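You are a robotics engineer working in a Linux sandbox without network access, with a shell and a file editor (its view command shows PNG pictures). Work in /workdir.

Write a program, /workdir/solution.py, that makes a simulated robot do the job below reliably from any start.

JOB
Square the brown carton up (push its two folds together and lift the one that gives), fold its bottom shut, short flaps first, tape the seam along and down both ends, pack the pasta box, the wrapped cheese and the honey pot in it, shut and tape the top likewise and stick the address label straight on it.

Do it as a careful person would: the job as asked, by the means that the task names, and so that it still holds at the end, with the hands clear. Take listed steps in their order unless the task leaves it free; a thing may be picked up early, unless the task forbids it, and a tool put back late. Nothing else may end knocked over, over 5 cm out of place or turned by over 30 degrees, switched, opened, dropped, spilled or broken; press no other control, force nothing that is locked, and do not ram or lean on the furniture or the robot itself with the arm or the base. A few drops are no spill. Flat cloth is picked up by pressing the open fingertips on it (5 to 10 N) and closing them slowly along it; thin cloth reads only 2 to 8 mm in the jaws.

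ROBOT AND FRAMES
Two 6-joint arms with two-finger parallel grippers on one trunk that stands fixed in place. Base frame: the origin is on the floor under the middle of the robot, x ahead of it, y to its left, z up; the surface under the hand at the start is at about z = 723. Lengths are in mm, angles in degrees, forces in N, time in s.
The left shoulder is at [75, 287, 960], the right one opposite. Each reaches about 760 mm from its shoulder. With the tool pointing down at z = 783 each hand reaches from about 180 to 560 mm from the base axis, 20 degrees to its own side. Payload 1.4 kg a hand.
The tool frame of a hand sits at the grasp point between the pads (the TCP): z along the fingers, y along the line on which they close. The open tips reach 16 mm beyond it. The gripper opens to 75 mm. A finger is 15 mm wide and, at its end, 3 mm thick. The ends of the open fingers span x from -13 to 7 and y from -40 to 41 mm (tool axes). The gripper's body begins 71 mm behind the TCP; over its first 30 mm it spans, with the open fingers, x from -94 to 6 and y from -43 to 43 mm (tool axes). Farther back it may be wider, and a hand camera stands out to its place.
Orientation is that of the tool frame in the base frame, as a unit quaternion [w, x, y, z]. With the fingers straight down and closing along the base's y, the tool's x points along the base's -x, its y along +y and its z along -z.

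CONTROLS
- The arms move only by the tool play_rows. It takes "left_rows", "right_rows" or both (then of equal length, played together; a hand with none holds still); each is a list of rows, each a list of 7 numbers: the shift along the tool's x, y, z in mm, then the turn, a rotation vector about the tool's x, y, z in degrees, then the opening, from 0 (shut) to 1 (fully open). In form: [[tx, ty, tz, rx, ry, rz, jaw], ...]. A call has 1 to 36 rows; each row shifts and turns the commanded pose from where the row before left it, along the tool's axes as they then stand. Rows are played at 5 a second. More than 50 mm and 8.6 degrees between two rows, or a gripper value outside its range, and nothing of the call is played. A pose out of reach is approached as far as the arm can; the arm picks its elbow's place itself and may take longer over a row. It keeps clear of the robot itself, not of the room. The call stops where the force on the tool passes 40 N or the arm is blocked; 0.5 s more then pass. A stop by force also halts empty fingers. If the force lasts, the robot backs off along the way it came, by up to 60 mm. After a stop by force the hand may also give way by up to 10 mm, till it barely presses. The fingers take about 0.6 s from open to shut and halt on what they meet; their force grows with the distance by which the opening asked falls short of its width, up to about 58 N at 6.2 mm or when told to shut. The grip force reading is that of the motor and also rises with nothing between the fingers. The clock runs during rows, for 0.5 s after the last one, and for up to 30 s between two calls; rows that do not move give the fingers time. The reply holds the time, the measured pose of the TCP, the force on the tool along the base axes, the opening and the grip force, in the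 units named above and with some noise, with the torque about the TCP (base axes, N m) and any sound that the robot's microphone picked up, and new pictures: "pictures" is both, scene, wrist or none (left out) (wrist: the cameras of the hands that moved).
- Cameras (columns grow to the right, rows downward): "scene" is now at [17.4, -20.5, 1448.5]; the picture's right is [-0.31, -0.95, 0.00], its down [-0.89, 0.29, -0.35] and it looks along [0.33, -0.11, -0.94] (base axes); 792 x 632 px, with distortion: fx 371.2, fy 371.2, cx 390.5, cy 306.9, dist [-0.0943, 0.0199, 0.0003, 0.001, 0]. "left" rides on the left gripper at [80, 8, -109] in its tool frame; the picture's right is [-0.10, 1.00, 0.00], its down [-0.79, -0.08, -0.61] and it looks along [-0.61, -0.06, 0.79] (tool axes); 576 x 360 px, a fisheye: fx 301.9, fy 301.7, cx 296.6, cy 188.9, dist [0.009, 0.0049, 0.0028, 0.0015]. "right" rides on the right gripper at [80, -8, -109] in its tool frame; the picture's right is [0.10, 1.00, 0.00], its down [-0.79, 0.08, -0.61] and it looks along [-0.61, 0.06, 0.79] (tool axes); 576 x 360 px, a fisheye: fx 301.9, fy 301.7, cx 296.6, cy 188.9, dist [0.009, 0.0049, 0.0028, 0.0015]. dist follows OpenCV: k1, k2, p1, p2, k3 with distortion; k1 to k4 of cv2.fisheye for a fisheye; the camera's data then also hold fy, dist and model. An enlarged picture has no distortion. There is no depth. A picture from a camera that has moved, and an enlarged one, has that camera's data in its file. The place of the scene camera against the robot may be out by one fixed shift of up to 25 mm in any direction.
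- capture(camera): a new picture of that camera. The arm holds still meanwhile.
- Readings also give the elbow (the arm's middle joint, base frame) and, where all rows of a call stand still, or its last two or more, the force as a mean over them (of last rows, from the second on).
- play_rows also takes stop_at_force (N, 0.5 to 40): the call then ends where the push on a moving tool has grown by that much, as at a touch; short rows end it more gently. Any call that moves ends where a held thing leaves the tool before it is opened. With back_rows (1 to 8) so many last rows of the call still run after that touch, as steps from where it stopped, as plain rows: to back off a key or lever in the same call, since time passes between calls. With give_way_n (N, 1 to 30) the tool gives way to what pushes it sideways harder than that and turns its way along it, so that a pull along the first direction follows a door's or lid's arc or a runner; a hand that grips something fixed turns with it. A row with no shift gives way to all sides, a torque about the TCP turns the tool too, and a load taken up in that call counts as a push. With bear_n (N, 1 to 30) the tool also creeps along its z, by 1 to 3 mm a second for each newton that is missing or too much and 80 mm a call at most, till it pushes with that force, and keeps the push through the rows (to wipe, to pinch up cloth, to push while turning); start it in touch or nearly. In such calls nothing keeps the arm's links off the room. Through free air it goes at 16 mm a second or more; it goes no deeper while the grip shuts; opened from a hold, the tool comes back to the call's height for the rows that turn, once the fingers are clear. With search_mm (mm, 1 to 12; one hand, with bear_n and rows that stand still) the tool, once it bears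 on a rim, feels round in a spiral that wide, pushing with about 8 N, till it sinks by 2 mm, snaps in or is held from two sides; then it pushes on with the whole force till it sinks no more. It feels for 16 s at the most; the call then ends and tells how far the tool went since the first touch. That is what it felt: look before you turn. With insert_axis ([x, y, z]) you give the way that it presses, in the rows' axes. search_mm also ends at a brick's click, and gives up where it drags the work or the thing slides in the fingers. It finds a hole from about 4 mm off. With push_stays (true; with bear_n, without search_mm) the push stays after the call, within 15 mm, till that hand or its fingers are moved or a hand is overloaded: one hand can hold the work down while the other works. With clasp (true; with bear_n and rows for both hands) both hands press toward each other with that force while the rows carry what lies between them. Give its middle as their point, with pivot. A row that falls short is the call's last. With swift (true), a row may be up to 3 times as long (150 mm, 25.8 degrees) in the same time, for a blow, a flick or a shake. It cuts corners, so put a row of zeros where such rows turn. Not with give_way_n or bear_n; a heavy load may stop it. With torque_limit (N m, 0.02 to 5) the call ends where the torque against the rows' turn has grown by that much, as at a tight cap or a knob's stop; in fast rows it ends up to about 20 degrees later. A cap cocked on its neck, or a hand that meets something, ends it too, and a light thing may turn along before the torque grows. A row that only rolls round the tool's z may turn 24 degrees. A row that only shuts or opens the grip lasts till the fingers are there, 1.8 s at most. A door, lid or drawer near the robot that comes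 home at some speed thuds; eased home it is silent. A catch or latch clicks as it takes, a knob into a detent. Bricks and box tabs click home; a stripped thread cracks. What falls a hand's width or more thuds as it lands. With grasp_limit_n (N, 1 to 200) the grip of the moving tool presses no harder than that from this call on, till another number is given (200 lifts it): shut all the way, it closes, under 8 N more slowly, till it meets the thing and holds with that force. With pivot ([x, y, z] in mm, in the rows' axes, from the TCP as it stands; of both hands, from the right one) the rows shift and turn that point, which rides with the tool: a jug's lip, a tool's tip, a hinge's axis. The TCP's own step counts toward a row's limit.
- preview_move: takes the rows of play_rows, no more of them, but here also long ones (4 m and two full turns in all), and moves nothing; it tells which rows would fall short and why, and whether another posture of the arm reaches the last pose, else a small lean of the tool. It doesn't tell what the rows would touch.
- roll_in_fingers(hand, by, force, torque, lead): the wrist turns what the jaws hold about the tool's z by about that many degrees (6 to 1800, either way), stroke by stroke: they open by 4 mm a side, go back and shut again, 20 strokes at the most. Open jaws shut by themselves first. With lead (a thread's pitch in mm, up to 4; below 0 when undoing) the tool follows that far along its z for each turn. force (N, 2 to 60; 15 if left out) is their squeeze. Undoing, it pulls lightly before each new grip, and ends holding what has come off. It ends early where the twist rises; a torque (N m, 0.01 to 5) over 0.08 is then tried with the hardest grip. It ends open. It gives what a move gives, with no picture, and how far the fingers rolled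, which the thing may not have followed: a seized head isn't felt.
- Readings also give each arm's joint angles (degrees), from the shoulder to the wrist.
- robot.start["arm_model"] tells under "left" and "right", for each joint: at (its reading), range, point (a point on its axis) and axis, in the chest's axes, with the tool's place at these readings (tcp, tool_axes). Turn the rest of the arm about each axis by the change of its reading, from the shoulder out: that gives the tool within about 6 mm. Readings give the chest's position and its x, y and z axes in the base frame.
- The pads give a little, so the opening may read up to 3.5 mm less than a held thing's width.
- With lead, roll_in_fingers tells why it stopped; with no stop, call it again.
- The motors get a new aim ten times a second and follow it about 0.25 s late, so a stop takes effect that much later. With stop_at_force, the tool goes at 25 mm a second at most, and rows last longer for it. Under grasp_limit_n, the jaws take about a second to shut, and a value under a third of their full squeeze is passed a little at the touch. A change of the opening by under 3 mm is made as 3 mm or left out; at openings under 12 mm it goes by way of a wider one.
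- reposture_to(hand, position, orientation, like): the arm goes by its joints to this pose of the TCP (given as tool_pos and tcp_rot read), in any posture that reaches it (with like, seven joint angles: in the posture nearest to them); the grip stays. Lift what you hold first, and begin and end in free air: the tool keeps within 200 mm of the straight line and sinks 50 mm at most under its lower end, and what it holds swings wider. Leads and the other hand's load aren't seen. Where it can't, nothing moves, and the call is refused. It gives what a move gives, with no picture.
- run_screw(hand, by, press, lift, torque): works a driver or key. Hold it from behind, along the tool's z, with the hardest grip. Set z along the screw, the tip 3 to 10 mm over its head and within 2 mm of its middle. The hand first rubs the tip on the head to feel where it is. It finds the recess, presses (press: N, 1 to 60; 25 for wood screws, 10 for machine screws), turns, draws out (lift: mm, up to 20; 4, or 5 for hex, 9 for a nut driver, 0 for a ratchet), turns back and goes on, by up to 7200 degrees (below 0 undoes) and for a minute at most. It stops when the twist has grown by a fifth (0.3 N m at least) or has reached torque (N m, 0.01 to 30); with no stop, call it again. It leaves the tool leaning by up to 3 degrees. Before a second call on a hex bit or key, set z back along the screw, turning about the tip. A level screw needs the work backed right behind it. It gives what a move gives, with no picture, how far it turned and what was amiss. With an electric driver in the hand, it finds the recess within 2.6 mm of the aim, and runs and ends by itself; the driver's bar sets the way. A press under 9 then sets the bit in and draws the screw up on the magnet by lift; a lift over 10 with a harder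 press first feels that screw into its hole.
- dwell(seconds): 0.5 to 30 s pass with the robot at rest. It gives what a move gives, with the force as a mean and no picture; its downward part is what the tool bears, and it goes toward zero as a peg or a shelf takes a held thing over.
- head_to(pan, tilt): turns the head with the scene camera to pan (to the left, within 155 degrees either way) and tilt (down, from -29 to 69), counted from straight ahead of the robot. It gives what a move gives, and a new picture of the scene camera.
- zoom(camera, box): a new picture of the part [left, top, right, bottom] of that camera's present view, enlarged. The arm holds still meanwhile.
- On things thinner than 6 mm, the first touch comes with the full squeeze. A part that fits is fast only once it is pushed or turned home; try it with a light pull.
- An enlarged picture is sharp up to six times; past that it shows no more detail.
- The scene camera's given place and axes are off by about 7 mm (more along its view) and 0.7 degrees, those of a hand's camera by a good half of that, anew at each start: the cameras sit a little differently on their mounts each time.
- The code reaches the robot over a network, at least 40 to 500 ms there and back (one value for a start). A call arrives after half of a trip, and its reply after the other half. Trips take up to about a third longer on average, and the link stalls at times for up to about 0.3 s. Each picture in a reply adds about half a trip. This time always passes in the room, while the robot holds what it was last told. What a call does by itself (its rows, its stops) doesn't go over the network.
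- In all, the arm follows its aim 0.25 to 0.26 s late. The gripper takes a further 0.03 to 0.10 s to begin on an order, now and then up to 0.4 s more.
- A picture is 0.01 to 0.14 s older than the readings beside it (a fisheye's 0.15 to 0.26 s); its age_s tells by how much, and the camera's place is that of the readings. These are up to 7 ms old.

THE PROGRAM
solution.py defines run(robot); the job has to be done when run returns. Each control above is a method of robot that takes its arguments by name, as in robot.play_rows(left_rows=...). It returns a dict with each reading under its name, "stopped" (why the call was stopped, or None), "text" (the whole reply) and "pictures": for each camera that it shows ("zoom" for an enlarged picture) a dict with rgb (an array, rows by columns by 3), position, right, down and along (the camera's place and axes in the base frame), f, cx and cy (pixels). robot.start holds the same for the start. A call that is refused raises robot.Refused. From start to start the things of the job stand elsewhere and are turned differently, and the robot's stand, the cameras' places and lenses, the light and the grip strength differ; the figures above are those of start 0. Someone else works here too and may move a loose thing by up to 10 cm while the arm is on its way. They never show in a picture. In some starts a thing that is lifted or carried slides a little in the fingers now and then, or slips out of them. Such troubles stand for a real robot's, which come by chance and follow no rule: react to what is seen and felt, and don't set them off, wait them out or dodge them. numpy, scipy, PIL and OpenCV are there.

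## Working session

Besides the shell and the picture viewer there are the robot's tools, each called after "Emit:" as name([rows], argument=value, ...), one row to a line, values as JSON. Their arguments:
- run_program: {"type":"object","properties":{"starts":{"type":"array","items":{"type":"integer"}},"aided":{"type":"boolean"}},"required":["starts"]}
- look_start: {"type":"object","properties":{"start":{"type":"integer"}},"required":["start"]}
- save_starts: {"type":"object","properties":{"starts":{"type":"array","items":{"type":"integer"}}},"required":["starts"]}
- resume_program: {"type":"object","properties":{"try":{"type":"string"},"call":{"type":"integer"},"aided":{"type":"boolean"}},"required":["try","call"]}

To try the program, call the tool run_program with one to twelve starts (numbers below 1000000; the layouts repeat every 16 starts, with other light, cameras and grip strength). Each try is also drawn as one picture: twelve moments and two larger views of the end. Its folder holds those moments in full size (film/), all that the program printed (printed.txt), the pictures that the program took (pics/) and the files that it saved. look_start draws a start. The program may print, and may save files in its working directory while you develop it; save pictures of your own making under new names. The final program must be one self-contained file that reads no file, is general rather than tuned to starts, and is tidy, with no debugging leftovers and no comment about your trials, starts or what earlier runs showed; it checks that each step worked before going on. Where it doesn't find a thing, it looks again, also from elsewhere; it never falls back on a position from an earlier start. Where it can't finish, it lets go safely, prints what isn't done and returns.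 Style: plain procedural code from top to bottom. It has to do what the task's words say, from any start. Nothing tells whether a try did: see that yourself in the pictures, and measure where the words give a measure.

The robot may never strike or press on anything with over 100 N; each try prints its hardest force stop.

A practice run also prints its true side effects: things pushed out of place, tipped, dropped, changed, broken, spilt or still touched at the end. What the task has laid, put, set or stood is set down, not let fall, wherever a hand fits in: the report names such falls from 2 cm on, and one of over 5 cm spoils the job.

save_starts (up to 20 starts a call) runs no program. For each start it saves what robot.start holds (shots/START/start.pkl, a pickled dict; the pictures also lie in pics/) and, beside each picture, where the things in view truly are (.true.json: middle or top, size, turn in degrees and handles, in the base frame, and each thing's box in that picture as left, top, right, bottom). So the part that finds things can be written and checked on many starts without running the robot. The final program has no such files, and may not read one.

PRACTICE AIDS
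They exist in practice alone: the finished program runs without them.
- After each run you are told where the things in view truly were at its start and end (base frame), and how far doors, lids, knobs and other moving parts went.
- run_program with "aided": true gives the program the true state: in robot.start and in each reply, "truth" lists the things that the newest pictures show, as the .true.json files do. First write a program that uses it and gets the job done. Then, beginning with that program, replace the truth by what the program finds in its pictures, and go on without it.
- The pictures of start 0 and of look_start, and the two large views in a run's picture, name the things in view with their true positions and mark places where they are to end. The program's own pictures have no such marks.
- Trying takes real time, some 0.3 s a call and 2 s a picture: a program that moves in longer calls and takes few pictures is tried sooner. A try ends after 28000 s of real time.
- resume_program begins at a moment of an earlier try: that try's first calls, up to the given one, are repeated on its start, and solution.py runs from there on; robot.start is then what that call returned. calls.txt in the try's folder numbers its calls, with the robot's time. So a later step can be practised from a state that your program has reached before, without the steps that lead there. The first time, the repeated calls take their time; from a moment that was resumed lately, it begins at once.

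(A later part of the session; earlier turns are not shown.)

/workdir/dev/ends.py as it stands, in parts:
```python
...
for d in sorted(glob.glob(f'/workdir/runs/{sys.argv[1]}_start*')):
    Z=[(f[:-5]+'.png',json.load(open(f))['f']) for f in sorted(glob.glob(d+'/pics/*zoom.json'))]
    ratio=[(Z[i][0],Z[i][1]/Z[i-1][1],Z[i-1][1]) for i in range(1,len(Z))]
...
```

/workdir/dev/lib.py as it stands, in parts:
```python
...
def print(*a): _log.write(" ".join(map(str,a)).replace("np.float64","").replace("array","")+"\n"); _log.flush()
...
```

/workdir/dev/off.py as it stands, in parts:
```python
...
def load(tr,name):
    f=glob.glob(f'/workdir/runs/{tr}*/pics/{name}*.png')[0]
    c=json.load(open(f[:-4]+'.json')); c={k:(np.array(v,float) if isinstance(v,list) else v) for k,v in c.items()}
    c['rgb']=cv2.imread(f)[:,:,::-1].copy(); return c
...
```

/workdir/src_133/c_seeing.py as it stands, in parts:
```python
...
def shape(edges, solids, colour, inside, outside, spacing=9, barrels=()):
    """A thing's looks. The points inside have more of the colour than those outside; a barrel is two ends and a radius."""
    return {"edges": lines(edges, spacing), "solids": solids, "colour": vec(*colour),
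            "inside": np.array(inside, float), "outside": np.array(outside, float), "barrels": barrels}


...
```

Emit:
run_program(starts=[180,181,182,183,224,205,184,185,186,187,188,193])

```text
start 180: the program ran to its end; ended at 1424 s after 515 calls; force stops 0; side effects: none; picture: runs/134_start180/film.png
truly, at the start (base frame, mm): brown carton middle [381.0, -36.0, 725.0], turned -99.0 degrees; pasta box middle [370.0, 260.0, 750.0], turned -82.0 degrees; brown carton inside top [337.0, -29.0, 806.0], turned -99.0 degrees; wrapped cheese middle [320.0, 405.0, 740.0], turned -13.0 degrees; honey pot middle [408.0, -543.0, 751.0], turned -33.0 degrees; address label middle [562.0, 274.0, 795.0], turned -70.0 degrees; brown carton left bottom flap middle [301.0, 17.0, 731.0], turned to 0.0 degrees (shut 90.0, open 0.0); red tape gun middle [398.0, -394.0, 749.0], turned 9.0 degrees; brown carton left wall middle [387.0, 4.0, 731.0], turned to 2.0 degrees (shut 90.0, open 0.0); brown carton front bottom flap middle [291.0, -22.0, 725.0], turned to 0.0 degrees (shut 90.0, open 0.0); brown carton left top flap middle [474.0, -9.0, 731.0], turned to 0.0 degrees (shut 90.0, open 0.0); label feeder middle [586.0, 283.0, 757.0], turned -70.0 degrees; brown carton right bottom flap middle [264.0, -220.0, 728.0], turned to -0.0 degrees (shut 90.0, open 0.0); brown carton right wall middle [351.0, -234.0, 728.0], turned to 2.0 degrees (shut 90.0, open 0.0); brown carton front top flap middle [471.0, -50.0, 725.0], turned to 0.0 degrees (shut 90.0, open 0.0); brown carton back bottom flap middle [267.0, -180.0, 734.0], turned to 0.0 degrees (shut 90.0, open 0.0)
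truly, at the end (base frame, mm): brown carton middle [497.0, 78.0, 775.0], turned 10.0 degrees; wrapped cheese middle [508.0, 19.0, 750.0], turned 10.0 degrees; address label middle [507.0, 39.0, 828.0], turned -80.0 degrees; red tape gun middle [401.0, -395.0, 749.0], turned 9.0 degrees; label feeder middle [586.0, 283.0, 757.0], turned -70.0 degrees
truly, parts that move: brown carton left bottom flap turns from 90 (shut) to 0 (open) degrees: 0 at the start, 0 to 162.1 on the way, 89.7 at the end; brown carton left wall turns from 90 (shut) to 0 (open) degrees: 2 at the start, 2 to 135 on the way, 88.5 at the end; brown carton front bottom flap turns from 90 (shut) to 0 (open) degrees: 0 at the start, 0 to 90.7 on the way, 90 at the end; brown carton left top flap turns from 90 (shut) to 0 (open) degrees: 0 at the start, -3.1 to 159.5 on the way, 97.2 at the end; brown carton right bottom flap turns from 90 (shut) to 0 (open) degrees: -0 at the start, -0 to 160 on the way, 89.7 at the end; brown carton right wall turns from 90 (shut) to 0 (open) degrees: 2 at the start, 2 to 135 on the way, 88.5 at the end; brown carton front top flap turns from 90 (shut) to 0 (open) degrees: 0 at the start, -49 to 90.6 on the way, 90.3 at the end; brown carton back bottom flap turns from 90 (shut) to 0 (open) degrees: 0 at the start, -6 to 90.8 on the way, 90 at the end
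The carton is packed, taped and labelled.

start 181: the program ran to its end; ended at 1421 s after 532 calls; force stops 0; side effects: none; picture: runs/134_start181/film.png
truly, at the start (base frame, mm): brown carton middle [347.0, 25.0, 725.0], turned -69.0 degrees; pasta box middle [386.0, 385.0, 750.0], turned -60.0 degrees; brown carton inside top [306.0, 9.0, 806.0], turned -69.0 degrees; wrapped cheese middle [281.0, 316.0, 740.0], turned -72.0 degrees; honey pot middle [280.0, -481.0, 751.0], turned 53.0 degrees; address label middle [569.0, 311.0, 795.0], turned -81.0 degrees; brown carton front bottom flap middle [262.0, -8.0, 725.0], turned to 0.0 degrees (shut 90.0, open 0.0); brown carton left bottom flap middle [251.0, 30.0, 731.0], turned to 0.0 degrees (shut 90.0, open 0.0); brown carton left wall middle [333.0, 62.0, 731.0], turned to 2.0 degrees (shut 90.0, open 0.0); brown carton back bottom flap middle [321.0, -157.0, 734.0], turned to 0.0 degrees (shut 90.0, open 0.0); brown carton back wall middle [406.0, -124.0, 734.0], turned to 178.0 degrees (shut 90.0, open 0.0); brown carton left top flap middle [414.0, 94.0, 731.0], turned to 0.0 degrees (shut 90.0, open 0.0); brown carton front top flap middle [432.0, 58.0, 725.0], turned to 0.0 degrees (shut 90.0, open 0.0); brown carton back top flap middle [491.0, -91.0, 734.0], turned to 0.0 degrees (shut 90.0, open 0.0); red tape gun middle [411.0, -343.0, 749.0], turned -4.0 degrees
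truly, at the end (base frame, mm): brown carton middle [491.0, 133.0, 775.0], turned 12.0 degrees; wrapped cheese middle [506.0, 72.0, 750.0], turned 12.0 degrees; address label middle [503.0, 94.0, 828.0], turned -79.0 degrees; red tape gun middle [423.0, -347.0, 749.0], turned -5.0 degrees; label feeder middle [595.0, 316.0, 757.0], turned -81.0 degrees
truly, parts that move: brown carton front bottom flap turns from 90 (shut) to 0 (open) degrees: 0 at the start, 0 to 90.7 on the way, 90 at the end; brown carton left bottom flap turns from 90 (shut) to 0 (open) degrees: 0 at the start, 0 to 161.5 on the way, 89.7 at the end; brown carton left wall turns from 90 (shut) to 0 (open) degrees: 2 at the start, 2 to 135 on the way, 87.6 at the end; brown carton back bottom flap turns from 90 (shut) to 0 (open) degrees: 0 at the start, -6 to 90.5 on the way, 90 at the end; brown carton back wall turns from 90 (shut) to 0 (open) degrees: 178 at the start, 45 to 178 on the way, 92.4 at the end; brown carton left top flap turns from 90 (shut) to 0 (open) degrees: 0 at the start, -2.6 to 160.4 on the way, 97.7 at the end; brown carton front top flap turns from 90 (shut) to 0 (open) degrees: 0 at the start, -47.2 to 90.5 on the way, 90.3 at the end; brown carton back top flap turns from 90 (shut) to 0 (open) degrees: 0 at the start, -48.4 to 90.3 on the way, 90.1 at the end
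Trouble while packing it: the left hand has lost its hold.
The carton is packed, taped and labelled.

start 182: the program ran to its end; ended at 1302 s after 503 calls; force stops 0; side effects: none; picture: runs/134_start182/film.png
truly, at the start (base frame, mm): brown carton middle [367.0, 33.0, 725.0], turned -83.0 degrees; pasta box middle [402.0, 379.0, 750.0], turned 109.0 degrees; brown carton inside top [323.0, 27.0, 806.0], turned -83.0 degrees; wrapped cheese middle [277.0, 313.0, 740.0], turned -92.0 degrees; honey pot middle [313.0, -483.0, 751.0], turned 83.0 degrees; address label middle [539.0, 347.0, 795.0], turned -113.0 degrees; brown carton back bottom flap middle [295.0, -137.0, 734.0], turned to 0.0 degrees (shut 90.0, open 0.0); brown carton back wall middle [386.0, -126.0, 734.0], turned to 178.0 degrees (shut 90.0, open 0.0); brown carton front bottom flap middle [277.0, 22.0, 725.0], turned to 0.0 degrees (shut 90.0, open 0.0); brown carton left bottom flap middle [276.0, 62.0, 731.0], turned to 0.0 degrees (shut 90.0, open 0.0); brown carton back top flap middle [477.0, -115.0, 734.0], turned to 0.0 degrees (shut 90.0, open 0.0); brown carton left wall middle [362.0, 72.0, 731.0], turned to 2.0 degrees (shut 90.0, open 0.0); brown carton front top flap middle [458.0, 43.0, 725.0], turned to 0.0 degrees (shut 90.0, open 0.0); brown carton left top flap middle [449.0, 83.0, 731.0], turned to 0.0 degrees (shut 90.0, open 0.0); label feeder middle [563.0, 337.0, 757.0], turned -113.0 degrees; red tape gun middle [418.0, -326.0, 749.0], turned -1.0 degrees
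truly, at the end (base frame, mm): brown carton middle [486.0, 128.0, 775.0], turned 17.0 degrees; wrapped cheese middle [499.0, 69.0, 750.0], turned -164.0 degrees; address label middle [499.0, 92.0, 828.0], turned -73.0 degrees; red tape gun middle [420.0, -329.0, 749.0], turned -1.0 degrees; label feeder middle [563.0, 337.0, 757.0], turned -113.0 degrees
truly, parts that move: brown carton back bottom flap turns from 90 (shut) to 0 (open) degrees: 0 at the start, -4 to 90.8 on the way, 90 at the end; brown carton back wall turns from 90 (shut) to 0 (open) degrees: 178 at the start, 45 to 178 on the way, 90.2 at the end; brown carton front bottom flap turns from 90 (shut) to 0 (open) degrees: 0 at the start, 0 to 90.9 on the way, 90 at the end; brown carton left bottom flap turns from 90 (shut) to 0 (open) degrees: 0 at the start, 0 to 160.3 on the way, 89.7 at the end; brown carton back top flap turns from 90 (shut) to 0 (open) degrees: 0 at the start, -50.6 to 90.3 on the way, 90.1 at the end; brown carton left wall turns from 90 (shut) to 0 (open) degrees: 2 at the start, 2 to 135 on the way, 89.8 at the end; brown carton front top flap turns from 90 (shut) to 0 (open) degrees: 0 at the start, -50.7 to 90.4 on the way, 90.3 at the end; brown carton left top flap turns from 90 (shut) to 0 (open) degrees: 0 at the start, -4.1 to 160.7 on the way, 98 at the end
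The carton is packed, taped and labelled.

start 183: the program ran to its end; ended at 1421 s after 535 calls; force stops 0; side effects: none; picture: runs/134_start183/film.png
truly, at the start (base frame, mm): brown carton middle [317.0, 16.0, 725.0], turned -84.0 degrees; pasta box middle [403.0, 271.0, 750.0], turned 16.0 degrees; brown carton inside top [273.0, 11.0, 806.0], turned -84.0 degrees; wrapped cheese middle [271.0, 322.0, 740.0], turned -164.0 degrees; honey pot middle [339.0, -452.0, 751.0], turned 59.0 degrees; address label middle [564.0, 333.0, 795.0], turned -112.0 degrees; brown carton back bottom flap middle [243.0, -153.0, 734.0], turned to 0.0 degrees (shut 90.0, open 0.0); brown carton back wall middle [334.0, -143.0, 734.0], turned to 178.0 degrees (shut 90.0, open 0.0); brown carton front bottom flap middle [226.0, 6.0, 725.0], turned to 0.0 degrees (shut 90.0, open 0.0); brown carton left bottom flap middle [226.0, 47.0, 731.0], turned to 0.0 degrees (shut 90.0, open 0.0); brown carton left wall middle [313.0, 56.0, 731.0], turned to 2.0 degrees (shut 90.0, open 0.0); brown carton left top flap middle [400.0, 65.0, 731.0], turned to 0.0 degrees (shut 90.0, open 0.0); brown carton back top flap middle [425.0, -133.0, 734.0], turned to 0.0 degrees (shut 90.0, open 0.0); brown carton front top flap middle [408.0, 26.0, 725.0], turned to 0.0 degrees (shut 90.0, open 0.0); label feeder middle [588.0, 324.0, 757.0], turned -112.0 degrees; red tape gun middle [408.0, -320.0, 749.0], turned 0.0 degrees
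truly, at the end (base frame, mm): brown carton middle [499.0, 133.0, 775.0], turned 15.0 degrees; wrapped cheese middle [514.0, 74.0, 750.0], turned -165.0 degrees; address label middle [510.0, 91.0, 828.0], turned -76.0 degrees; red tape gun middle [414.0, -322.0, 749.0], turned 0.0 degrees; label feeder middle [588.0, 324.0, 757.0], turned -112.0 degrees
truly, parts that move: brown carton back bottom flap turns from 90 (shut) to 0 (open) degrees: 0 at the start, -6 to 90.6 on the way, 90 at the end; brown carton back wall turns from 90 (shut) to 0 (open) degrees: 178 at the start, 45 to 178 on the way, 91.7 at the end; brown carton front bottom flap turns from 90 (shut) to 0 (open) degrees: 0 at the start, 0 to 90.7 on the way, 90 at the end; brown carton left bottom flap turns from 90 (shut) to 0 (open) degrees: 0 at the start, -1.4 to 163 on the way, 89.7 at the end; brown carton left wall turns from 90 (shut) to 0 (open) degrees: 2 at the start, 2 to 135 on the way, 88.3 at the end; brown carton left top flap turns from 90 (shut) to 0 (open) degrees: 0 at the start, 0 to 162.1 on the way, 98.9 at the end; brown carton back top flap turns from 90 (shut) to 0 (open) degrees: 0 at the start, -47.5 to 90.3 on the way, 90.1 at the end; brown carton front top flap turns from 90 (shut) to 0 (open) degrees: 0 at the start, -52.7 to 90.6 on the way, 90.3 at the end
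The carton is packed, taped and labelled.

start 224: the program ran to its end; ended at 1679 s after 693 calls; force stops 0; side effects: none; picture: runs/134_start224/film.png
truly, at the start (base frame, mm): brown carton middle [355.0, -35.0, 725.0], turned -90.0 degrees; pasta box middle [340.0, 210.0, 750.0], turned -87.0 degrees; brown carton inside top [310.0, -35.0, 806.0], turned -90.0 degrees; wrapped cheese middle [230.0, 200.0, 740.0], turned -147.0 degrees; honey pot middle [317.0, -559.0, 751.0], turned -86.0 degrees; address label middle [480.0, 200.0, 795.0], turned -90.0 degrees; brown carton back bottom flap middle [264.0, -195.0, 734.0], turned to 0.0 degrees (shut 90.0, open 0.0); brown carton back wall middle [355.0, -195.0, 734.0], turned to 178.0 degrees (shut 90.0, open 0.0); brown carton front bottom flap middle [264.0, -35.0, 725.0], turned to 0.0 degrees (shut 90.0, open 0.0); brown carton back top flap middle [446.0, -195.0, 734.0], turned to 0.0 degrees (shut 90.0, open 0.0); brown carton left bottom flap middle [268.0, 5.0, 731.0], turned to 0.0 degrees (shut 90.0, open 0.0); brown carton left wall middle [355.0, 5.0, 731.0], turned to 2.0 degrees (shut 90.0, open 0.0); brown carton front top flap middle [446.0, -35.0, 725.0], turned to 0.0 degrees (shut 90.0, open 0.0); brown carton left top flap middle [442.0, 5.0, 731.0], turned to 0.0 degrees (shut 90.0, open 0.0); red tape gun middle [358.0, -420.0, 749.0], turned 0.0 degrees; label feeder middle [506.0, 200.0, 757.0], turned -90.0 degrees
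truly, at the end (base frame, mm): brown carton middle [506.0, 82.0, 776.0], turned 14.0 degrees; wrapped cheese middle [518.0, 23.0, 750.0], turned -167.0 degrees; address label middle [517.0, 38.0, 828.0], turned -76.0 degrees; red tape gun middle [355.0, -439.0, 749.0], turned -6.0 degrees; carton leaflet middle [649.0, -425.0, 853.0], turned -90.0 degrees; label feeder middle [506.0, 200.0, 757.0], turned -90.0 degrees
truly, parts that move: brown carton back bottom flap turns from 90 (shut) to 0 (open) degrees: 0 at the start, -3.8 to 91.1 on the way, 90 at the end; brown carton back wall turns from 90 (shut) to 0 (open) degrees: 178 at the start, 45 to 178 on the way, 90.3 at the end; brown carton front bottom flap turns from 90 (shut) to 0 (open) degrees: 0 at the start, 0 to 91.1 on the way, 90 at the end; brown carton back top flap turns from 90 (shut) to 0 (open) degrees: 0 at the start, -50.3 to 90.3 on the way, 90 at the end; brown carton left bottom flap turns from 90 (shut) to 0 (open) degrees: 0 at the start, -1.4 to 164.2 on the way, 89.7 at the end; brown carton left wall turns from 90 (shut) to 0 (open) degrees: 2 at the start, 2 to 135 on the way, 89.7 at the end; brown carton front top flap turns from 90 (shut) to 0 (open) degrees: 0 at the start, -51.4 to 90.6 on the way, 90.3 at the end; brown carton left top flap turns from 90 (shut) to 0 (open) degrees: 0 at the start, 0 to 164.9 on the way, 100.3 at the end
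The tape was laid down the near end twice, but cannot be seen there.
The carton is packed, taped and labelled.

start 205: the program ran to its end; ended at 1030 s after 365 calls; force stops 0; side effects: parcel pasta was dropped, not set down; pasta box was let fall 21 cm into its place; picture: runs/134_start205/film.png
truly, at the start (base frame, mm): brown carton middle [455.0, 65.0, 725.0], turned -90.0 degrees; pasta box middle [471.0, 286.0, 750.0], turned 88.0 degrees; brown carton inside top [410.0, 65.0, 806.0], turned -90.0 degrees; wrapped cheese middle [341.0, 289.0, 740.0], turned 23.0 degrees; honey pot middle [375.0, -431.0, 751.0], turned 39.0 degrees; address label middle [580.0, 300.0, 795.0], turned -90.0 degrees; brown carton back bottom flap middle [364.0, -95.0, 734.0], turned to 0.0 degrees (shut 90.0, open 0.0); brown carton back wall middle [455.0, -95.0, 734.0], turned to 178.0 degrees (shut 90.0, open 0.0); brown carton front bottom flap middle [364.0, 65.0, 725.0], turned to 0.0 degrees (shut 90.0, open 0.0); brown carton left bottom flap middle [368.0, 105.0, 731.0], turned to 0.0 degrees (shut 90.0, open 0.0); brown carton back top flap middle [546.0, -95.0, 734.0], turned to 0.0 degrees (shut 90.0, open 0.0); brown carton left wall middle [455.0, 105.0, 731.0], turned to 2.0 degrees (shut 90.0, open 0.0); red tape gun middle [458.0, -320.0, 749.0], turned 0.0 degrees; brown carton front top flap middle [546.0, 65.0, 725.0], turned to 0.0 degrees (shut 90.0, open 0.0); brown carton left top flap middle [542.0, 105.0, 731.0], turned to 0.0 degrees (shut 90.0, open 0.0)
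truly, at the end (base frame, mm): brown carton middle [379.0, 99.0, 775.0], turned 17.0 degrees; pasta box middle [411.0, 11.0, 759.0], turned 90.0 degrees; brown carton inside top [403.0, 21.0, 731.0], turned 17.0 degrees; wrapped cheese middle [341.0, 289.0, 740.0], turned 23.0 degrees; honey pot middle [375.0, -431.0, 751.0], turned 39.0 degrees; address label middle [580.0, 300.0, 795.0], turned -90.0 degrees; red tape gun middle [459.0, -319.0, 749.0], turned -1.0 degrees; brown carton front top flap middle [374.0, 117.0, 862.0], turned to -27.3 degrees (shut 90.0, open 0.0); label feeder middle [606.0, 300.0, 757.0], turned -90.0 degrees
truly, parts that move: brown carton back bottom flap turns from 90 (shut) to 0 (open) degrees: 0 at the start, -3.4 to 90.8 on the way, 90.3 at the end; brown carton back wall turns from 90 (shut) to 0 (open) degrees: 178 at the start, 45.9 to 178 on the way, 89.5 at the end; brown carton front bottom flap turns from 90 (shut) to 0 (open) degrees: 0 at the start, 0 to 91 on the way, 90.3 at the end; brown carton left bottom flap turns from 90 (shut) to 0 (open) degrees: 0 at the start, -0.9 to 161.3 on the way, 95 at the end; brown carton back top flap turns from 90 (shut) to 0 (open) degrees: 0 at the start, -50.9 to 7.2 on the way, -27.4 at the end; brown carton left wall turns from 90 (shut) to 0 (open) degrees: 2 at the start, 2 to 134.1 on the way, 90.5 at the end; brown carton front top flap turns from 90 (shut) to 0 (open) degrees: 0 at the start, -50.4 to 1.4 on the way, -27.3 at the end; brown carton left top flap turns from 90 (shut) to 0 (open) degrees: 0 at the start, 0 to 1.3 on the way, 1.1 at the end
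Trouble while packing it: the fingers find no room at the pasta box.
Trouble while packing it: the fingers find no room at the pasta box.
Trouble while packing it: the fingers find no room at the pasta box.
Trouble while packing it: the fingers find no room at the pasta box.
Trouble while packing it: the fingers find no room at the pasta box.
Not done: packing it, folding its top shut, taping its top, sticking the label on.

start 184: the program ran to its end; ended at 1665 s after 581 calls; force stops 0; side effects: none; picture: runs/134_start184/film.png
truly, at the start (base frame, mm): pasta box middle [392.0, 477.0, 750.0], turned -6.0 degrees; brown carton inside top [460.0, 115.0, 806.0], turned -90.0 degrees; wrapped cheese middle [414.0, 325.0, 740.0], turned -175.0 degrees; honey pot middle [376.0, -453.0, 751.0], turned 50.0 degrees; address label middle [630.0, 350.0, 795.0], turned -90.0 degrees; brown carton back bottom flap middle [414.0, -45.0, 734.0], turned to 0.0 degrees (shut 90.0, open 0.0); brown carton left bottom flap middle [418.0, 155.0, 731.0], turned to 0.0 degrees (shut 90.0, open 0.0); brown carton front bottom flap middle [414.0, 115.0, 725.0], turned to 0.0 degrees (shut 90.0, open 0.0); brown carton back wall middle [505.0, -45.0, 734.0], turned to 178.0 degrees (shut 90.0, open 0.0); brown carton left wall middle [505.0, 155.0, 731.0], turned to 2.0 degrees (shut 90.0, open 0.0); brown carton left top flap middle [592.0, 155.0, 731.0], turned to 0.0 degrees (shut 90.0, open 0.0); brown carton back top flap middle [596.0, -45.0, 734.0], turned to 0.0 degrees (shut 90.0, open 0.0); brown carton front top flap middle [596.0, 115.0, 725.0], turned to 0.0 degrees (shut 90.0, open 0.0); red tape gun middle [508.0, -270.0, 749.0],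 turned 0.0 degrees; label feeder middle [656.0, 350.0, 757.0], turned -90.0 degrees
truly, at the end (base frame, mm): brown carton middle [481.0, 137.0, 775.0], turned 18.0 degrees; wrapped cheese middle [495.0, 77.0, 750.0], turned -163.0 degrees; address label middle [492.0, 93.0, 828.0], turned -74.0 degrees; red tape gun middle [508.0, -270.0, 749.0], turned 0.0 degrees
truly, parts that move: brown carton back bottom flap turns from 90 (shut) to 0 (open) degrees: 0 at the start, -5.3 to 90.6 on the way, 90 at the end; brown carton left bottom flap turns from 90 (shut) to 0 (open) degrees: 0 at the start, 0 to 163.9 on the way, 89.7 at the end; brown carton front bottom flap turns from 90 (shut) to 0 (open) degrees: 0 at the start, 0 to 90.5 on the way, 90 at the end; brown carton back wall turns from 90 (shut) to 0 (open) degrees: 178 at the start, 45 to 178 on the way, 87.8 at the end; brown carton left wall turns from 90 (shut) to 0 (open) degrees: 2 at the start, 2 to 135 on the way, 92.2 at the end; brown carton left top flap turns from 90 (shut) to 0 (open) degrees: 0 at the start, -3.5 to 163.8 on the way, 100 at the end; brown carton back top flap turns from 90 (shut) to 0 (open) degrees: 0 at the start, -51.2 to 90.3 on the way, 90.1 at the end; brown carton front top flap turns from 90 (shut) to 0 (open) degrees: 0 at the start, -50.9 to 90.4 on the way, 90.3 at the end
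The carton is packed, taped and labelled.

start 185: the program ran to its end; ended at 1382 s after 514 calls; force stops 0; side effects: none; picture: runs/134_start185/film.png
truly, at the start (base frame, mm): brown carton middle [466.0, 163.0, 725.0], turned -81.0 degrees; pasta box middle [534.0, 461.0, 750.0], turned 21.0 degrees; brown carton inside top [422.0, 156.0, 806.0], turned -81.0 degrees; wrapped cheese middle [392.0, 469.0, 740.0], turned 20.0 degrees; honey pot middle [387.0, -392.0, 751.0], turned -165.0 degrees; address label middle [647.0, 389.0, 795.0], turned -94.0 degrees; brown carton back bottom flap middle [401.0, -10.0, 734.0], turned to 0.0 degrees (shut 90.0, open 0.0); brown carton front bottom flap middle [376.0, 148.0, 725.0], turned to 0.0 degrees (shut 90.0, open 0.0); brown carton left bottom flap middle [373.0, 188.0, 731.0], turned to 0.0 degrees (shut 90.0, open 0.0); brown carton back wall middle [492.0, 5.0, 734.0], turned to 178.0 degrees (shut 90.0, open 0.0); brown carton left wall middle [459.0, 202.0, 731.0], turned to 2.0 degrees (shut 90.0, open 0.0); brown carton back top flap middle [582.0, 20.0, 734.0], turned to 0.0 degrees (shut 90.0, open 0.0); brown carton front top flap middle [556.0, 178.0, 725.0], turned to 0.0 degrees (shut 90.0, open 0.0); brown carton left top flap middle [546.0, 217.0, 731.0], turned to 0.0 degrees (shut 90.0, open 0.0); red tape gun middle [528.0, -228.0, 749.0], turned 1.0 degrees
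truly, at the end (base frame, mm): brown carton middle [498.0, 139.0, 775.0], turned 13.0 degrees; wrapped cheese middle [514.0, 78.0, 750.0], turned 13.0 degrees; address label middle [509.0, 96.0, 828.0], turned -77.0 degrees; label feeder middle [673.0, 388.0, 757.0], turned -94.0 degrees
truly, parts that move: brown carton back bottom flap turns from 90 (shut) to 0 (open) degrees: 0 at the start, -5.7 to 90.6 on the way, 90 at the end; brown carton front bottom flap turns from 90 (shut) to 0 (open) degrees: 0 at the start, 0 to 90.6 on the way, 90 at the end; brown carton left bottom flap turns from 90 (shut) to 0 (open) degrees: 0 at the start, 0 to 160.6 on the way, 89.7 at the end; brown carton back wall turns from 90 (shut) to 0 (open) degrees: 178 at the start, 45 to 178 on the way, 92.4 at the end; brown carton left wall turns from 90 (shut) to 0 (open) degrees: 2 at the start, 2 to 135 on the way, 87.6 at the end; brown carton back top flap turns from 90 (shut) to 0 (open) degrees: 0 at the start, -51.4 to 90.3 on the way, 90.1 at the end; brown carton front top flap turns from 90 (shut) to 0 (open) degrees: 0 at the start, -50.7 to 90.5 on the way, 90.3 at the end; brown carton left top flap turns from 90 (shut) to 0 (open) degrees: 0 at the start, -4.1 to 161.5 on the way, 98.4 at the end
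The carton is packed, taped and labelled.

start 186: the program ran to its end; ended at 1289 s after 503 calls; force stops 0; side effects: none; picture: runs/134_start186/film.png
truly, at the start (base frame, mm): pasta box middle [517.0, 396.0, 750.0], turned 133.0 degrees; brown carton inside top [407.0, 114.0, 806.0], turned -91.0 degrees; wrapped cheese middle [321.0, 364.0, 740.0], turned 144.0 degrees; honey pot middle [398.0, -456.0, 751.0], turned 46.0 degrees; address label middle [665.0, 279.0, 795.0], turned -112.0 degrees; brown carton left bottom flap middle [365.0, 155.0, 731.0], turned to 0.0 degrees (shut 90.0, open 0.0); brown carton front bottom flap middle [360.0, 115.0, 725.0], turned to 0.0 degrees (shut 90.0, open 0.0); brown carton left wall middle [452.0, 153.0, 731.0], turned to 2.0 degrees (shut 90.0, open 0.0); brown carton back bottom flap middle [356.0, -45.0, 734.0], turned to 0.0 degrees (shut 90.0, open 0.0); brown carton back wall middle [448.0, -47.0, 734.0], turned to 178.0 degrees (shut 90.0, open 0.0); brown carton left top flap middle [540.0, 151.0, 731.0], turned to 0.0 degrees (shut 90.0, open 0.0); brown carton front top flap middle [543.0, 110.0, 725.0], turned to 0.0 degrees (shut 90.0, open 0.0); brown carton back top flap middle [539.0, -49.0, 734.0], turned to 0.0 degrees (shut 90.0, open 0.0); label feeder middle [689.0, 269.0, 757.0], turned -112.0 degrees; red tape gun middle [443.0, -330.0, 749.0], turned 4.0 degrees
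truly, at the end (base frame, mm): brown carton middle [497.0, 134.0, 775.0], turned 14.0 degrees; wrapped cheese middle [513.0, 74.0, 750.0], turned -166.0 degrees; address label middle [510.0, 91.0, 828.0], turned -76.0 degrees; red tape gun middle [443.0, -331.0, 749.0], turned 3.0 degrees
truly, parts that move: brown carton left bottom flap turns from 90 (shut) to 0 (open) degrees: 0 at the start, 0 to 158.2 on the way, 89.7 at the end; brown carton front bottom flap turns from 90 (shut) to 0 (open) degrees: 0 at the start, 0 to 90.5 on the way, 90 at the end; brown carton left wall turns from 90 (shut) to 0 (open) degrees: 2 at the start, 2 to 135 on the way, 87.6 at the end; brown carton back bottom flap turns from 90 (shut) to 0 (open) degrees: 0 at the start, -5.6 to 90.5 on the way, 90 at the end; brown carton back wall turns from 90 (shut) to 0 (open) degrees: 178 at the start, 45 to 178 on the way, 92.4 at the end; brown carton left top flap turns from 90 (shut) to 0 (open) degrees: 0 at the start, -1.8 to 164.1 on the way, 100 at the end; brown carton front top flap turns from 90 (shut) to 0 (open) degrees: 0 at the start, -51.5 to 90.5 on the way, 90.3 at the end; brown carton back top flap turns from 90 (shut) to 0 (open) degrees: 0 at the start, -49.7 to 90.3 on the way, 90.1 at the end
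The carton is packed, taped and labelled.

start 187: the program ran to its end; ended at 1505 s after 517 calls; force stops 0; side effects: none; picture: runs/134_start187/film.png
truly, at the start (base frame, mm): brown carton middle [423.0, 155.0, 725.0], turned -75.0 degrees; pasta box middle [380.0, 426.0, 750.0], turned 135.0 degrees; brown carton inside top [380.0, 144.0, 806.0], turned -75.0 degrees; wrapped cheese middle [404.0, 553.0, 740.0], turned 29.0 degrees; honey pot middle [355.0, -373.0, 751.0], turned -99.0 degrees; address label middle [521.0, 421.0, 795.0], turned -115.0 degrees; brown carton back bottom flap middle [376.0, -23.0, 734.0], turned to 0.0 degrees (shut 90.0, open 0.0); brown carton front bottom flap middle [334.0, 131.0, 725.0], turned to 0.0 degrees (shut 90.0, open 0.0); brown carton back wall middle [464.0, 1.0, 734.0], turned to 178.0 degrees (shut 90.0, open 0.0); brown carton left bottom flap middle [328.0, 171.0, 731.0], turned to 0.0 degrees (shut 90.0, open 0.0); brown carton left wall middle [412.0, 194.0, 731.0], turned to 2.0 degrees (shut 90.0, open 0.0); red tape gun middle [400.0, -229.0, 749.0], turned 3.0 degrees; brown carton back top flap middle [552.0, 24.0, 734.0], turned to 0.0 degrees (shut 90.0, open 0.0); brown carton front top flap middle [511.0, 179.0, 725.0], turned to 0.0 degrees (shut 90.0, open 0.0); brown carton left top flap middle [497.0, 216.0, 731.0], turned to 0.0 degrees (shut 90.0, open 0.0)
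truly, at the end (base frame, mm): brown carton middle [491.0, 133.0, 775.0], turned 17.0 degrees; wrapped cheese middle [503.0, 73.0, 750.0], turned 16.0 degrees; address label middle [501.0, 92.0, 828.0], turned -73.0 degrees; label feeder middle [545.0, 410.0, 757.0], turned -115.0 degrees; red tape gun middle [409.0, -233.0, 749.0], turned 3.0 degrees
truly, parts that move: brown carton back bottom flap turns from 90 (shut) to 0 (open) degrees: 0 at the start, -5.7 to 91 on the way, 90 at the end; brown carton front bottom flap turns from 90 (shut) to 0 (open) degrees: 0 at the start, 0 to 91.1 on the way, 90 at the end; brown carton back wall turns from 90 (shut) to 0 (open) degrees: 178 at the start, 45 to 178 on the way, 90.1 at the end; brown carton left bottom flap turns from 90 (shut) to 0 (open) degrees: 0 at the start, 0 to 161.4 on the way, 89.7 at the end; brown carton left wall turns from 90 (shut) to 0 (open) degrees: 2 at the start, 2 to 135 on the way, 89.9 at the end; brown carton back top flap turns from 90 (shut) to 0 (open) degrees: 0 at the start, -51.2 to 90.3 on the way, 90.1 at the end; brown carton front top flap turns from 90 (shut) to 0 (open) degrees: 0 at the start, -53.1 to 90.8 on the way, 90.3 at the end; brown carton left top flap turns from 90 (shut) to 0 (open) degrees: 0 at the start, -3.3 to 163.2 on the way, 99.6 at the end
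The carton is packed, taped and labelled.

start 188: the program ran to its end; ended at 1290 s after 512 calls; force stops 0; side effects: none; picture: runs/134_start188/film.png
truly, at the start (base frame, mm): brown carton middle [450.0, 67.0, 725.0], turned -87.0 degrees; pasta box middle [507.0, 426.0, 750.0], turned 89.0 degrees; brown carton inside top [406.0, 65.0, 806.0], turned -87.0 degrees; wrapped cheese middle [390.0, 324.0, 740.0], turned -136.0 degrees; honey pot middle [480.0, -476.0, 751.0], turned -87.0 degrees; address label middle [664.0, 313.0, 795.0], turned -95.0 degrees; brown carton back bottom flap middle [368.0, -97.0, 734.0], turned to 0.0 degrees (shut 90.0, open 0.0); brown carton left bottom flap middle [361.0, 102.0, 731.0], turned to 0.0 degrees (shut 90.0, open 0.0); brown carton front bottom flap middle [359.0, 62.0, 725.0], turned to 0.0 degrees (shut 90.0, open 0.0); brown carton left wall middle [448.0, 107.0, 731.0], turned to 2.0 degrees (shut 90.0, open 0.0); brown carton back wall middle [459.0, -92.0, 734.0], turned to 178.0 degrees (shut 90.0, open 0.0); brown carton left top flap middle [535.0, 112.0, 731.0], turned to 0.0 degrees (shut 90.0, open 0.0); brown carton back top flap middle [550.0, -88.0, 734.0], turned to 0.0 degrees (shut 90.0, open 0.0); brown carton front top flap middle [541.0, 72.0, 725.0], turned to 0.0 degrees (shut 90.0, open 0.0); label feeder middle [689.0, 310.0, 757.0], turned -95.0 degrees; red tape gun middle [489.0, -322.0, 749.0], turned 0.0 degrees
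truly, at the end (base frame, mm): brown carton middle [494.0, 126.0, 775.0], turned 16.0 degrees; wrapped cheese middle [506.0, 66.0, 750.0], turned -165.0 degrees; address label middle [506.0, 83.0, 828.0], turned -75.0 degrees; red tape gun middle [486.0, -323.0, 749.0], turned 0.0 degrees
truly, parts that move: brown carton back bottom flap turns from 90 (shut) to 0 (open) degrees: 0 at the start, -4.9 to 90.9 on the way, 90 at the end; brown carton left bottom flap turns from 90 (shut) to 0 (open) degrees: 0 at the start, 0 to 162.4 on the way, 89.7 at the end; brown carton front bottom flap turns from 90 (shut) to 0 (open) degrees: 0 at the start, 0 to 90.9 on the way, 90 at the end; brown carton left wall turns from 90 (shut) to 0 (open) degrees: 2 at the start, 2 to 135 on the way, 90 at the end; brown carton back wall turns from 90 (shut) to 0 (open) degrees: 178 at the start, 45 to 178 on the way, 90 at the end; brown carton left top flap turns from 90 (shut) to 0 (open) degrees: 0 at the start, -3.1 to 164.2 on the way, 100.2 at the end; brown carton back top flap turns from 90 (shut) to 0 (open) degrees: 0 at the start, -51.1 to 90.3 on the way, 90.1 at the end; brown carton front top flap turns from 90 (shut) to 0 (open) degrees: 0 at the start, -52.6 to 90.6 on the way, 90.3 at the end
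The carton is packed, taped and labelled.

start 193: the program ran to its end; ended at 1635 s after 545 calls; force stops 0; side effects: none; picture: runs/134_start193/film.png
truly, at the start (base frame, mm): brown carton middle [347.0, -33.0, 725.0], turned -71.0 degrees; pasta box middle [466.0, 378.0, 750.0], turned -25.0 degrees; brown carton inside top [305.0, -48.0, 806.0], turned -71.0 degrees; wrapped cheese middle [313.0, 285.0, 740.0], turned -74.0 degrees; honey pot middle [277.0, -519.0, 751.0], turned 102.0 degrees; address label middle [634.0, 184.0, 795.0], turned -87.0 degrees; brown carton back bottom flap middle [314.0, -214.0, 734.0], turned to 0.0 degrees (shut 90.0, open 0.0); brown carton front bottom flap middle [261.0, -63.0, 725.0], turned to 0.0 degrees (shut 90.0, open 0.0); brown carton back wall middle [400.0, -184.0, 734.0], turned to 178.0 degrees (shut 90.0, open 0.0); brown carton left bottom flap middle [251.0, -24.0, 731.0], turned to 0.0 degrees (shut 90.0, open 0.0); brown carton left wall middle [334.0, 5.0, 731.0], turned to 2.0 degrees (shut 90.0, open 0.0); brown carton back top flap middle [486.0, -154.0, 734.0], turned to 0.0 degrees (shut 90.0, open 0.0); brown carton front top flap middle [433.0, -3.0, 725.0], turned to 0.0 degrees (shut 90.0, open 0.0); brown carton left top flap middle [416.0, 34.0, 731.0], turned to 0.0 degrees (shut 90.0, open 0.0); red tape gun middle [406.0, -376.0, 749.0], turned 0.0 degrees; label feeder middle [660.0, 185.0, 757.0], turned -87.0 degrees
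truly, at the end (base frame, mm): brown carton middle [492.0, 78.0, 775.0], turned 11.0 degrees; wrapped cheese middle [503.0, 17.0, 750.0], turned 11.0 degrees; address label middle [500.0, 39.0, 828.0], turned -83.0 degrees; red tape gun middle [409.0, -378.0, 749.0], turned -1.0 degrees
truly, parts that move: brown carton back bottom flap turns from 90 (shut) to 0 (open) degrees: 0 at the start, -5.7 to 90.8 on the way, 90 at the end; brown carton front bottom flap turns from 90 (shut) to 0 (open) degrees: 0 at the start, 0 to 90.8 on the way, 90 at the end; brown carton back wall turns from 90 (shut) to 0 (open) degrees: 178 at the start, 47.5 to 178 on the way, 90.9 at the end; brown carton left bottom flap turns from 90 (shut) to 0 (open) degrees: 0 at the start, -0.8 to 159.5 on the way, 89.7 at the end; brown carton left wall turns from 90 (shut) to 0 (open) degrees: 2 at the start, 2 to 132.5 on the way, 89.1 at the end; brown carton back top flap turns from 90 (shut) to 0 (open) degrees: 0 at the start, -52.1 to 90.3 on the way, 90.1 at the end; brown carton front top flap turns from 90 (shut) to 0 (open) degrees: 0 at the start, -52.3 to 90.7 on the way, 90.3 at the end; brown carton left top flap turns from 90 (shut) to 0 (open) degrees: 0 at the start, -3.5 to 161 on the way, 98.1 at the end
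The carton is packed, taped and labelled.
```

```bash
cd /workdir; python3 dev/ends.py 134; sed -n '/^3[0-4][0-9] /p' runs/134_start205/calls.txt | awk '{printf "%s %s %s; ", $1,$2,substr($4,1,4)}'; ls runs/134_start205/pics/*.png | tail -32 | xargs -n1 basename | tr '\n' ' '
```

```text
300 881.5 play; 301 885.7 play; 302 888.6 play; 303 889.6 repo; 304 892.5 play; 305 892.8 zoom; 306 895.0 zoom; 307 895.7 zoom; 308 899.0 zoom; 309 901.0 head; 310 901.5 zoom; 311 907.3 zoom; 312 909.2 head; 313 909.7 zoom; 314 913.9 zoom; 315 916.1 head; 316 918.4 play; 317 920.2 play; 318 920.6 zoom; 319 923.2 zoom; 320 926.6 zoom; 321 928.6 head; 322 929.1 zoom; 323 935.0 zoom; 324 936.9 head; 325 937.5 zoom; 326 941.5 zoom; 327 943.7 head; 328 946.0 play; 329 947.9 play; 330 948.2 zoom; 331 950.9 zoom; 332 954.1 zoom; 333 956.1 head; 334 956.6 zoom; 335 962.2 zoom; 336 964.1 head; 337 964.6 zoom; 338 968.8 zoom; 339 971.0 head; 340 973.3 play; 341 975.1 play; 342 975.5 zoom; 343 978.1 zoom; 344 981.4 zoom; 345 983.4 head; 346 983.9 zoom; 347 989.6 zoom; 348 991.6 head; 349 992.1 zoom; 372_zoom.png 373_scene.png 376_zoom.png 377_zoom.png 378_zoom.png 379_scene.png 380_zoom.png 381_zoom.png 382_scene.png 383_zoom.png 384_zoom.png 385_scene.png 388_zoom.png 389_zoom.png 390_zoom.png 391_scene.png 392_zoom.png 393_zoom.png 394_scene.png 395_zoom.png 396_zoom.png 397_scene.png 400_zoom.png 401_zoom.png 402_zoom.png 403_scene.png 404_zoom.png 405_zoom.png 406_scene.png 407_zoom.png 408_zoom.png 409_scene.png 
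```

View /workdir/pics/m.png

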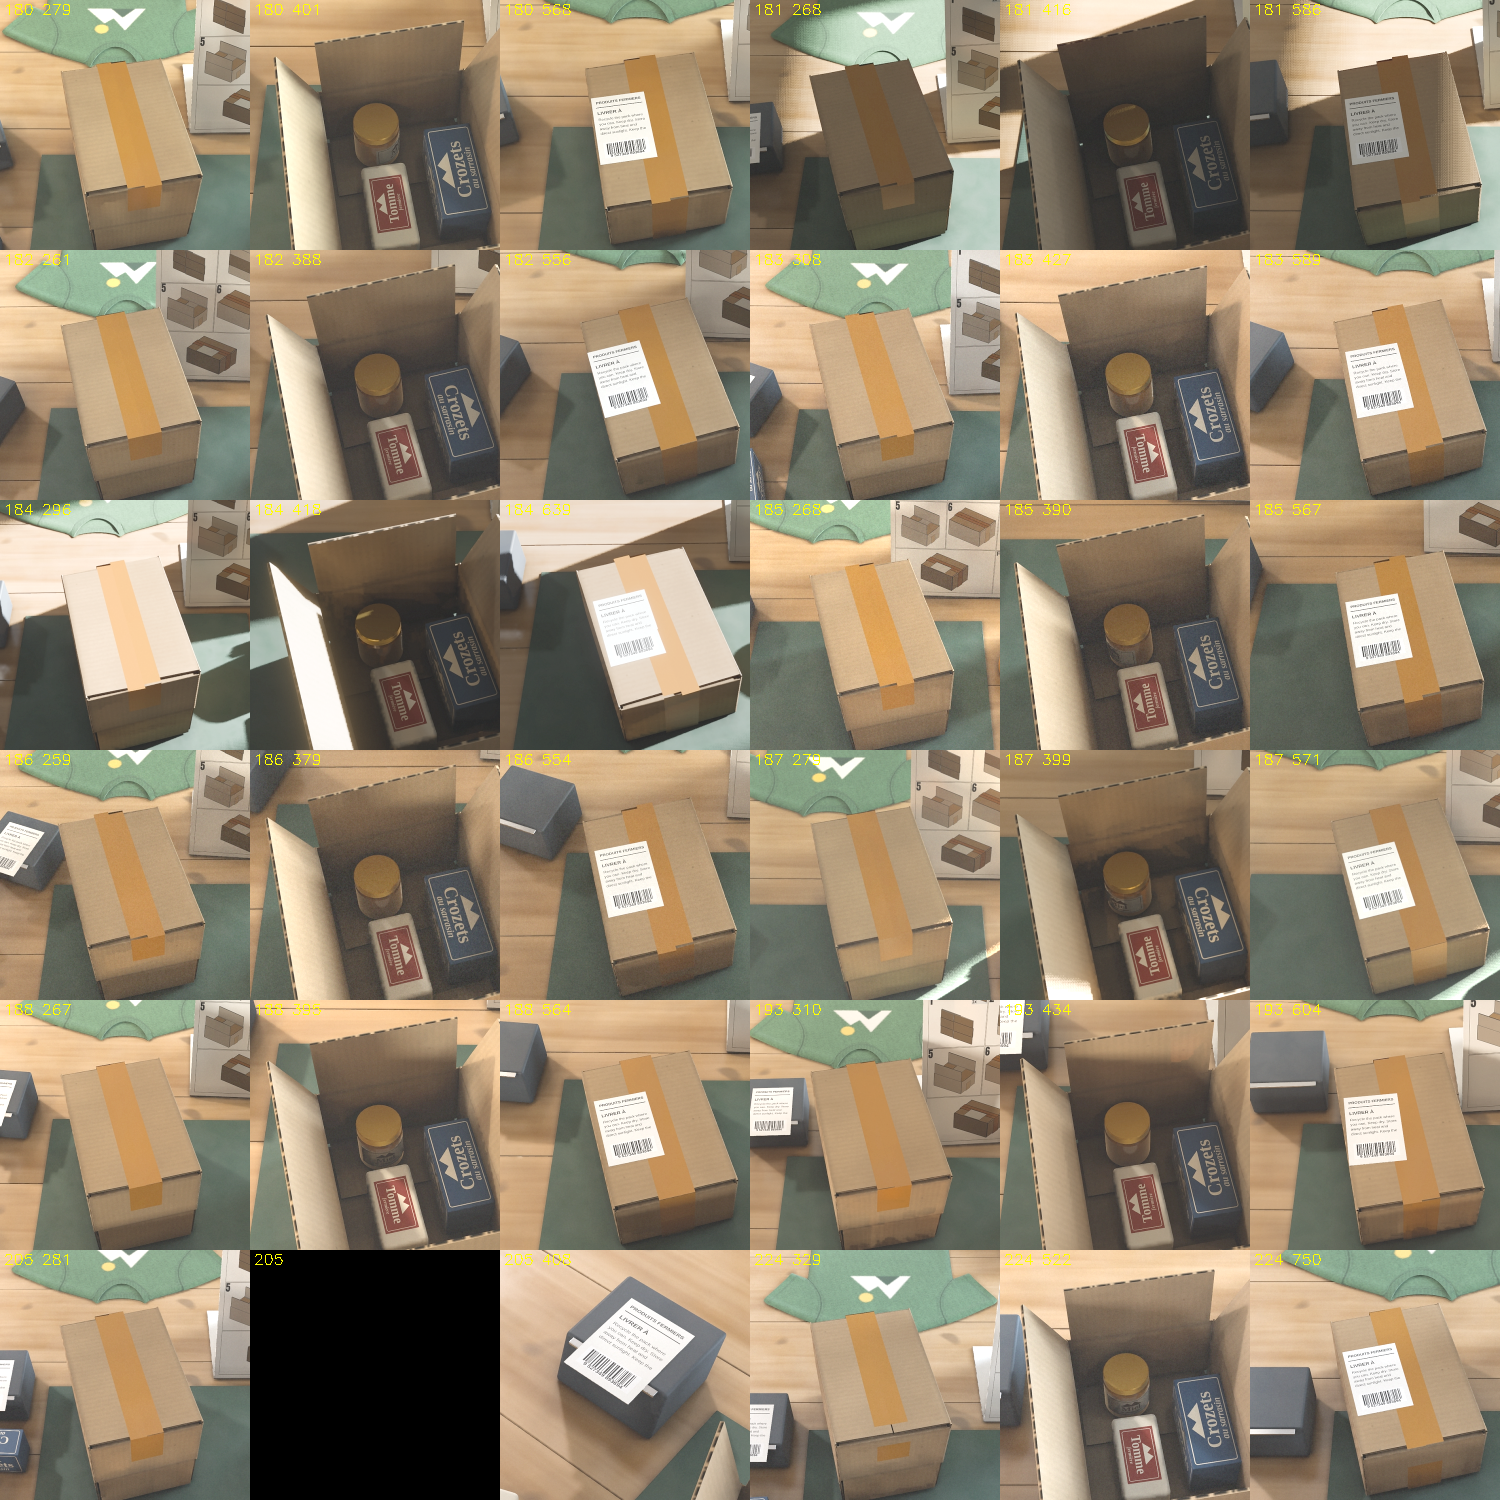

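```bash
cd /workdir && python3 - <<'EOF'
import glob,json,cv2,numpy as np
d='runs/134_start224'
Z=[(f[:-5]+'.png',json.load(open(f))['f']) for f in sorted(glob.glob(d+'/pics/*zoom.json'))]
tape=[Z[i][0] for i in range(1,len(Z)) if 1.40<Z[i][1]/Z[i-1][1]<1.56 and 740<Z[i-1][1]<950]
print([p[-12:] for p in tape], Z[-1][0][-12:])
ims=[]
for p in tape+[Z[-1][0]]:
    im=cv2.imread(p); h,w=im.shape[:2]; s=min(h,w); im=im[(h-s)//2:(h+s)//2,(w-s)//2:(w+s)//2][int(s*.45):,int(s*.3):int(s*.95)]
    im=cv2.resize(im,(420,355),interpolation=cv2.INTER_CUBIC); cv2.putText(im,p[-12:-9],(3,14),0,0.5,(0,255,255)); ims.append(im)
ims+=[ims[0]*0]*(-len(ims)%3)
cv2.imwrite('pics/m.png',np.vstack([np.hstack(ims[i:i+3]) for i in range(0,len(ims),3)]))
EOF
```

```text
['329_zoom.png', '391_zoom.png', '651_zoom.png', '711_zoom.png'] 750_zoom.png
```

View /workdir/pics/m.png

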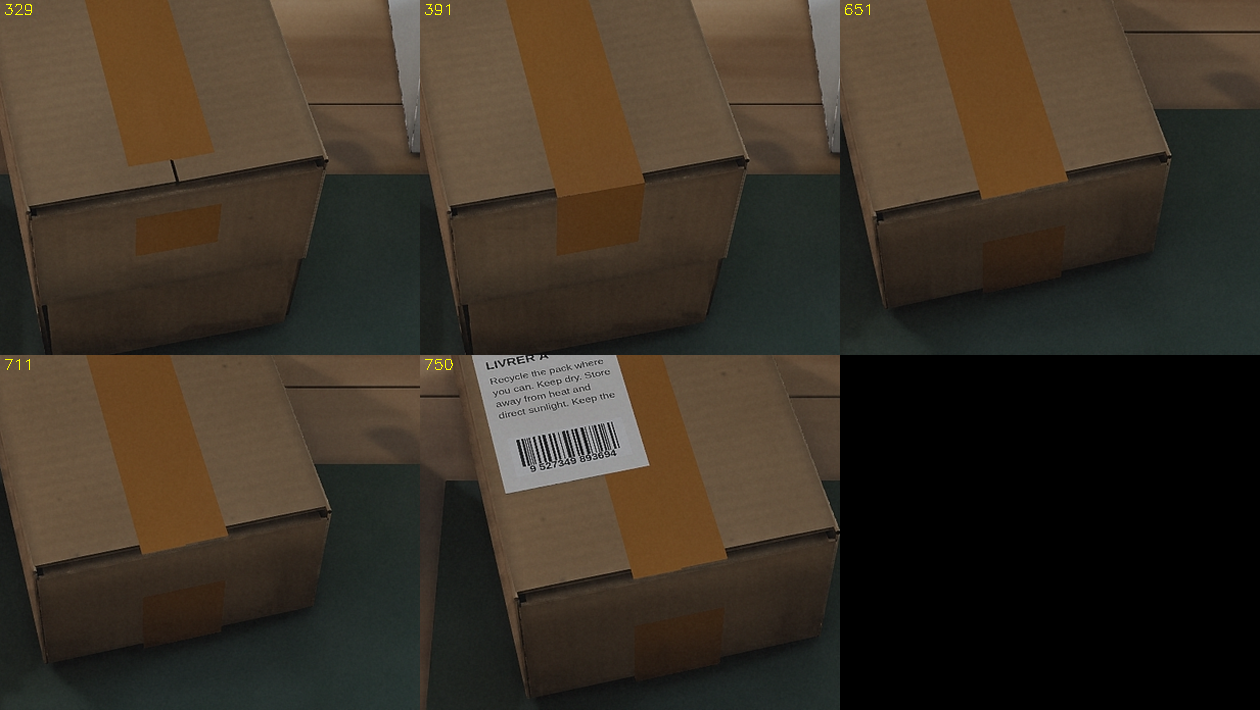

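```bash
cd /workdir; sed -n '/^2[7-9][0-9] /p' runs/134_start205/calls.txt | awk '{printf "%s %s %s; ", $1,$2,substr($4,1,4)}'; ls runs/134_start205/pics/3[123]*.png runs/134_start205/pics/34*.png | xargs -n1 basename | tr '\n' ' '; ls runs/134_start205/film
```

```text
270 792.5 play; 271 796.4 play; 272 807.3 dwel; 273 809.9 play; 274 814.0 play; 275 818.6 play; 276 819.0 zoom; 277 821.5 zoom; 278 824.9 zoom; 279 833.8 play; 280 834.1 capt; 281 836.5 play; 282 838.1 play; 283 838.4 capt; 284 841.0 play; 285 844.6 play; 286 847.9 play; 287 856.0 play; 288 858.3 dwel; 289 861.0 play; 290 861.3 zoom; 291 865.1 play; 292 866.8 play; 293 868.4 play; 294 870.1 play; 295 872.7 play; 296 874.4 play; 297 876.0 play; 298 878.1 play; 299 879.3 play; 313_zoom.png 320_zoom.png 321_zoom.png 322_zoom.png 325_left.png 328_left.png 335_zoom.png 00_0s.png
01_58s.png
02_100s.png
03_178s.png
04_303s.png
05_448s.png
06_691s.png
07_901s.png
08_937s.png
09_971s.png
10_998s.png
11_1030s.pngls: cannot access 'runs/134_start205/pics/34*.png': No such file or directory
```

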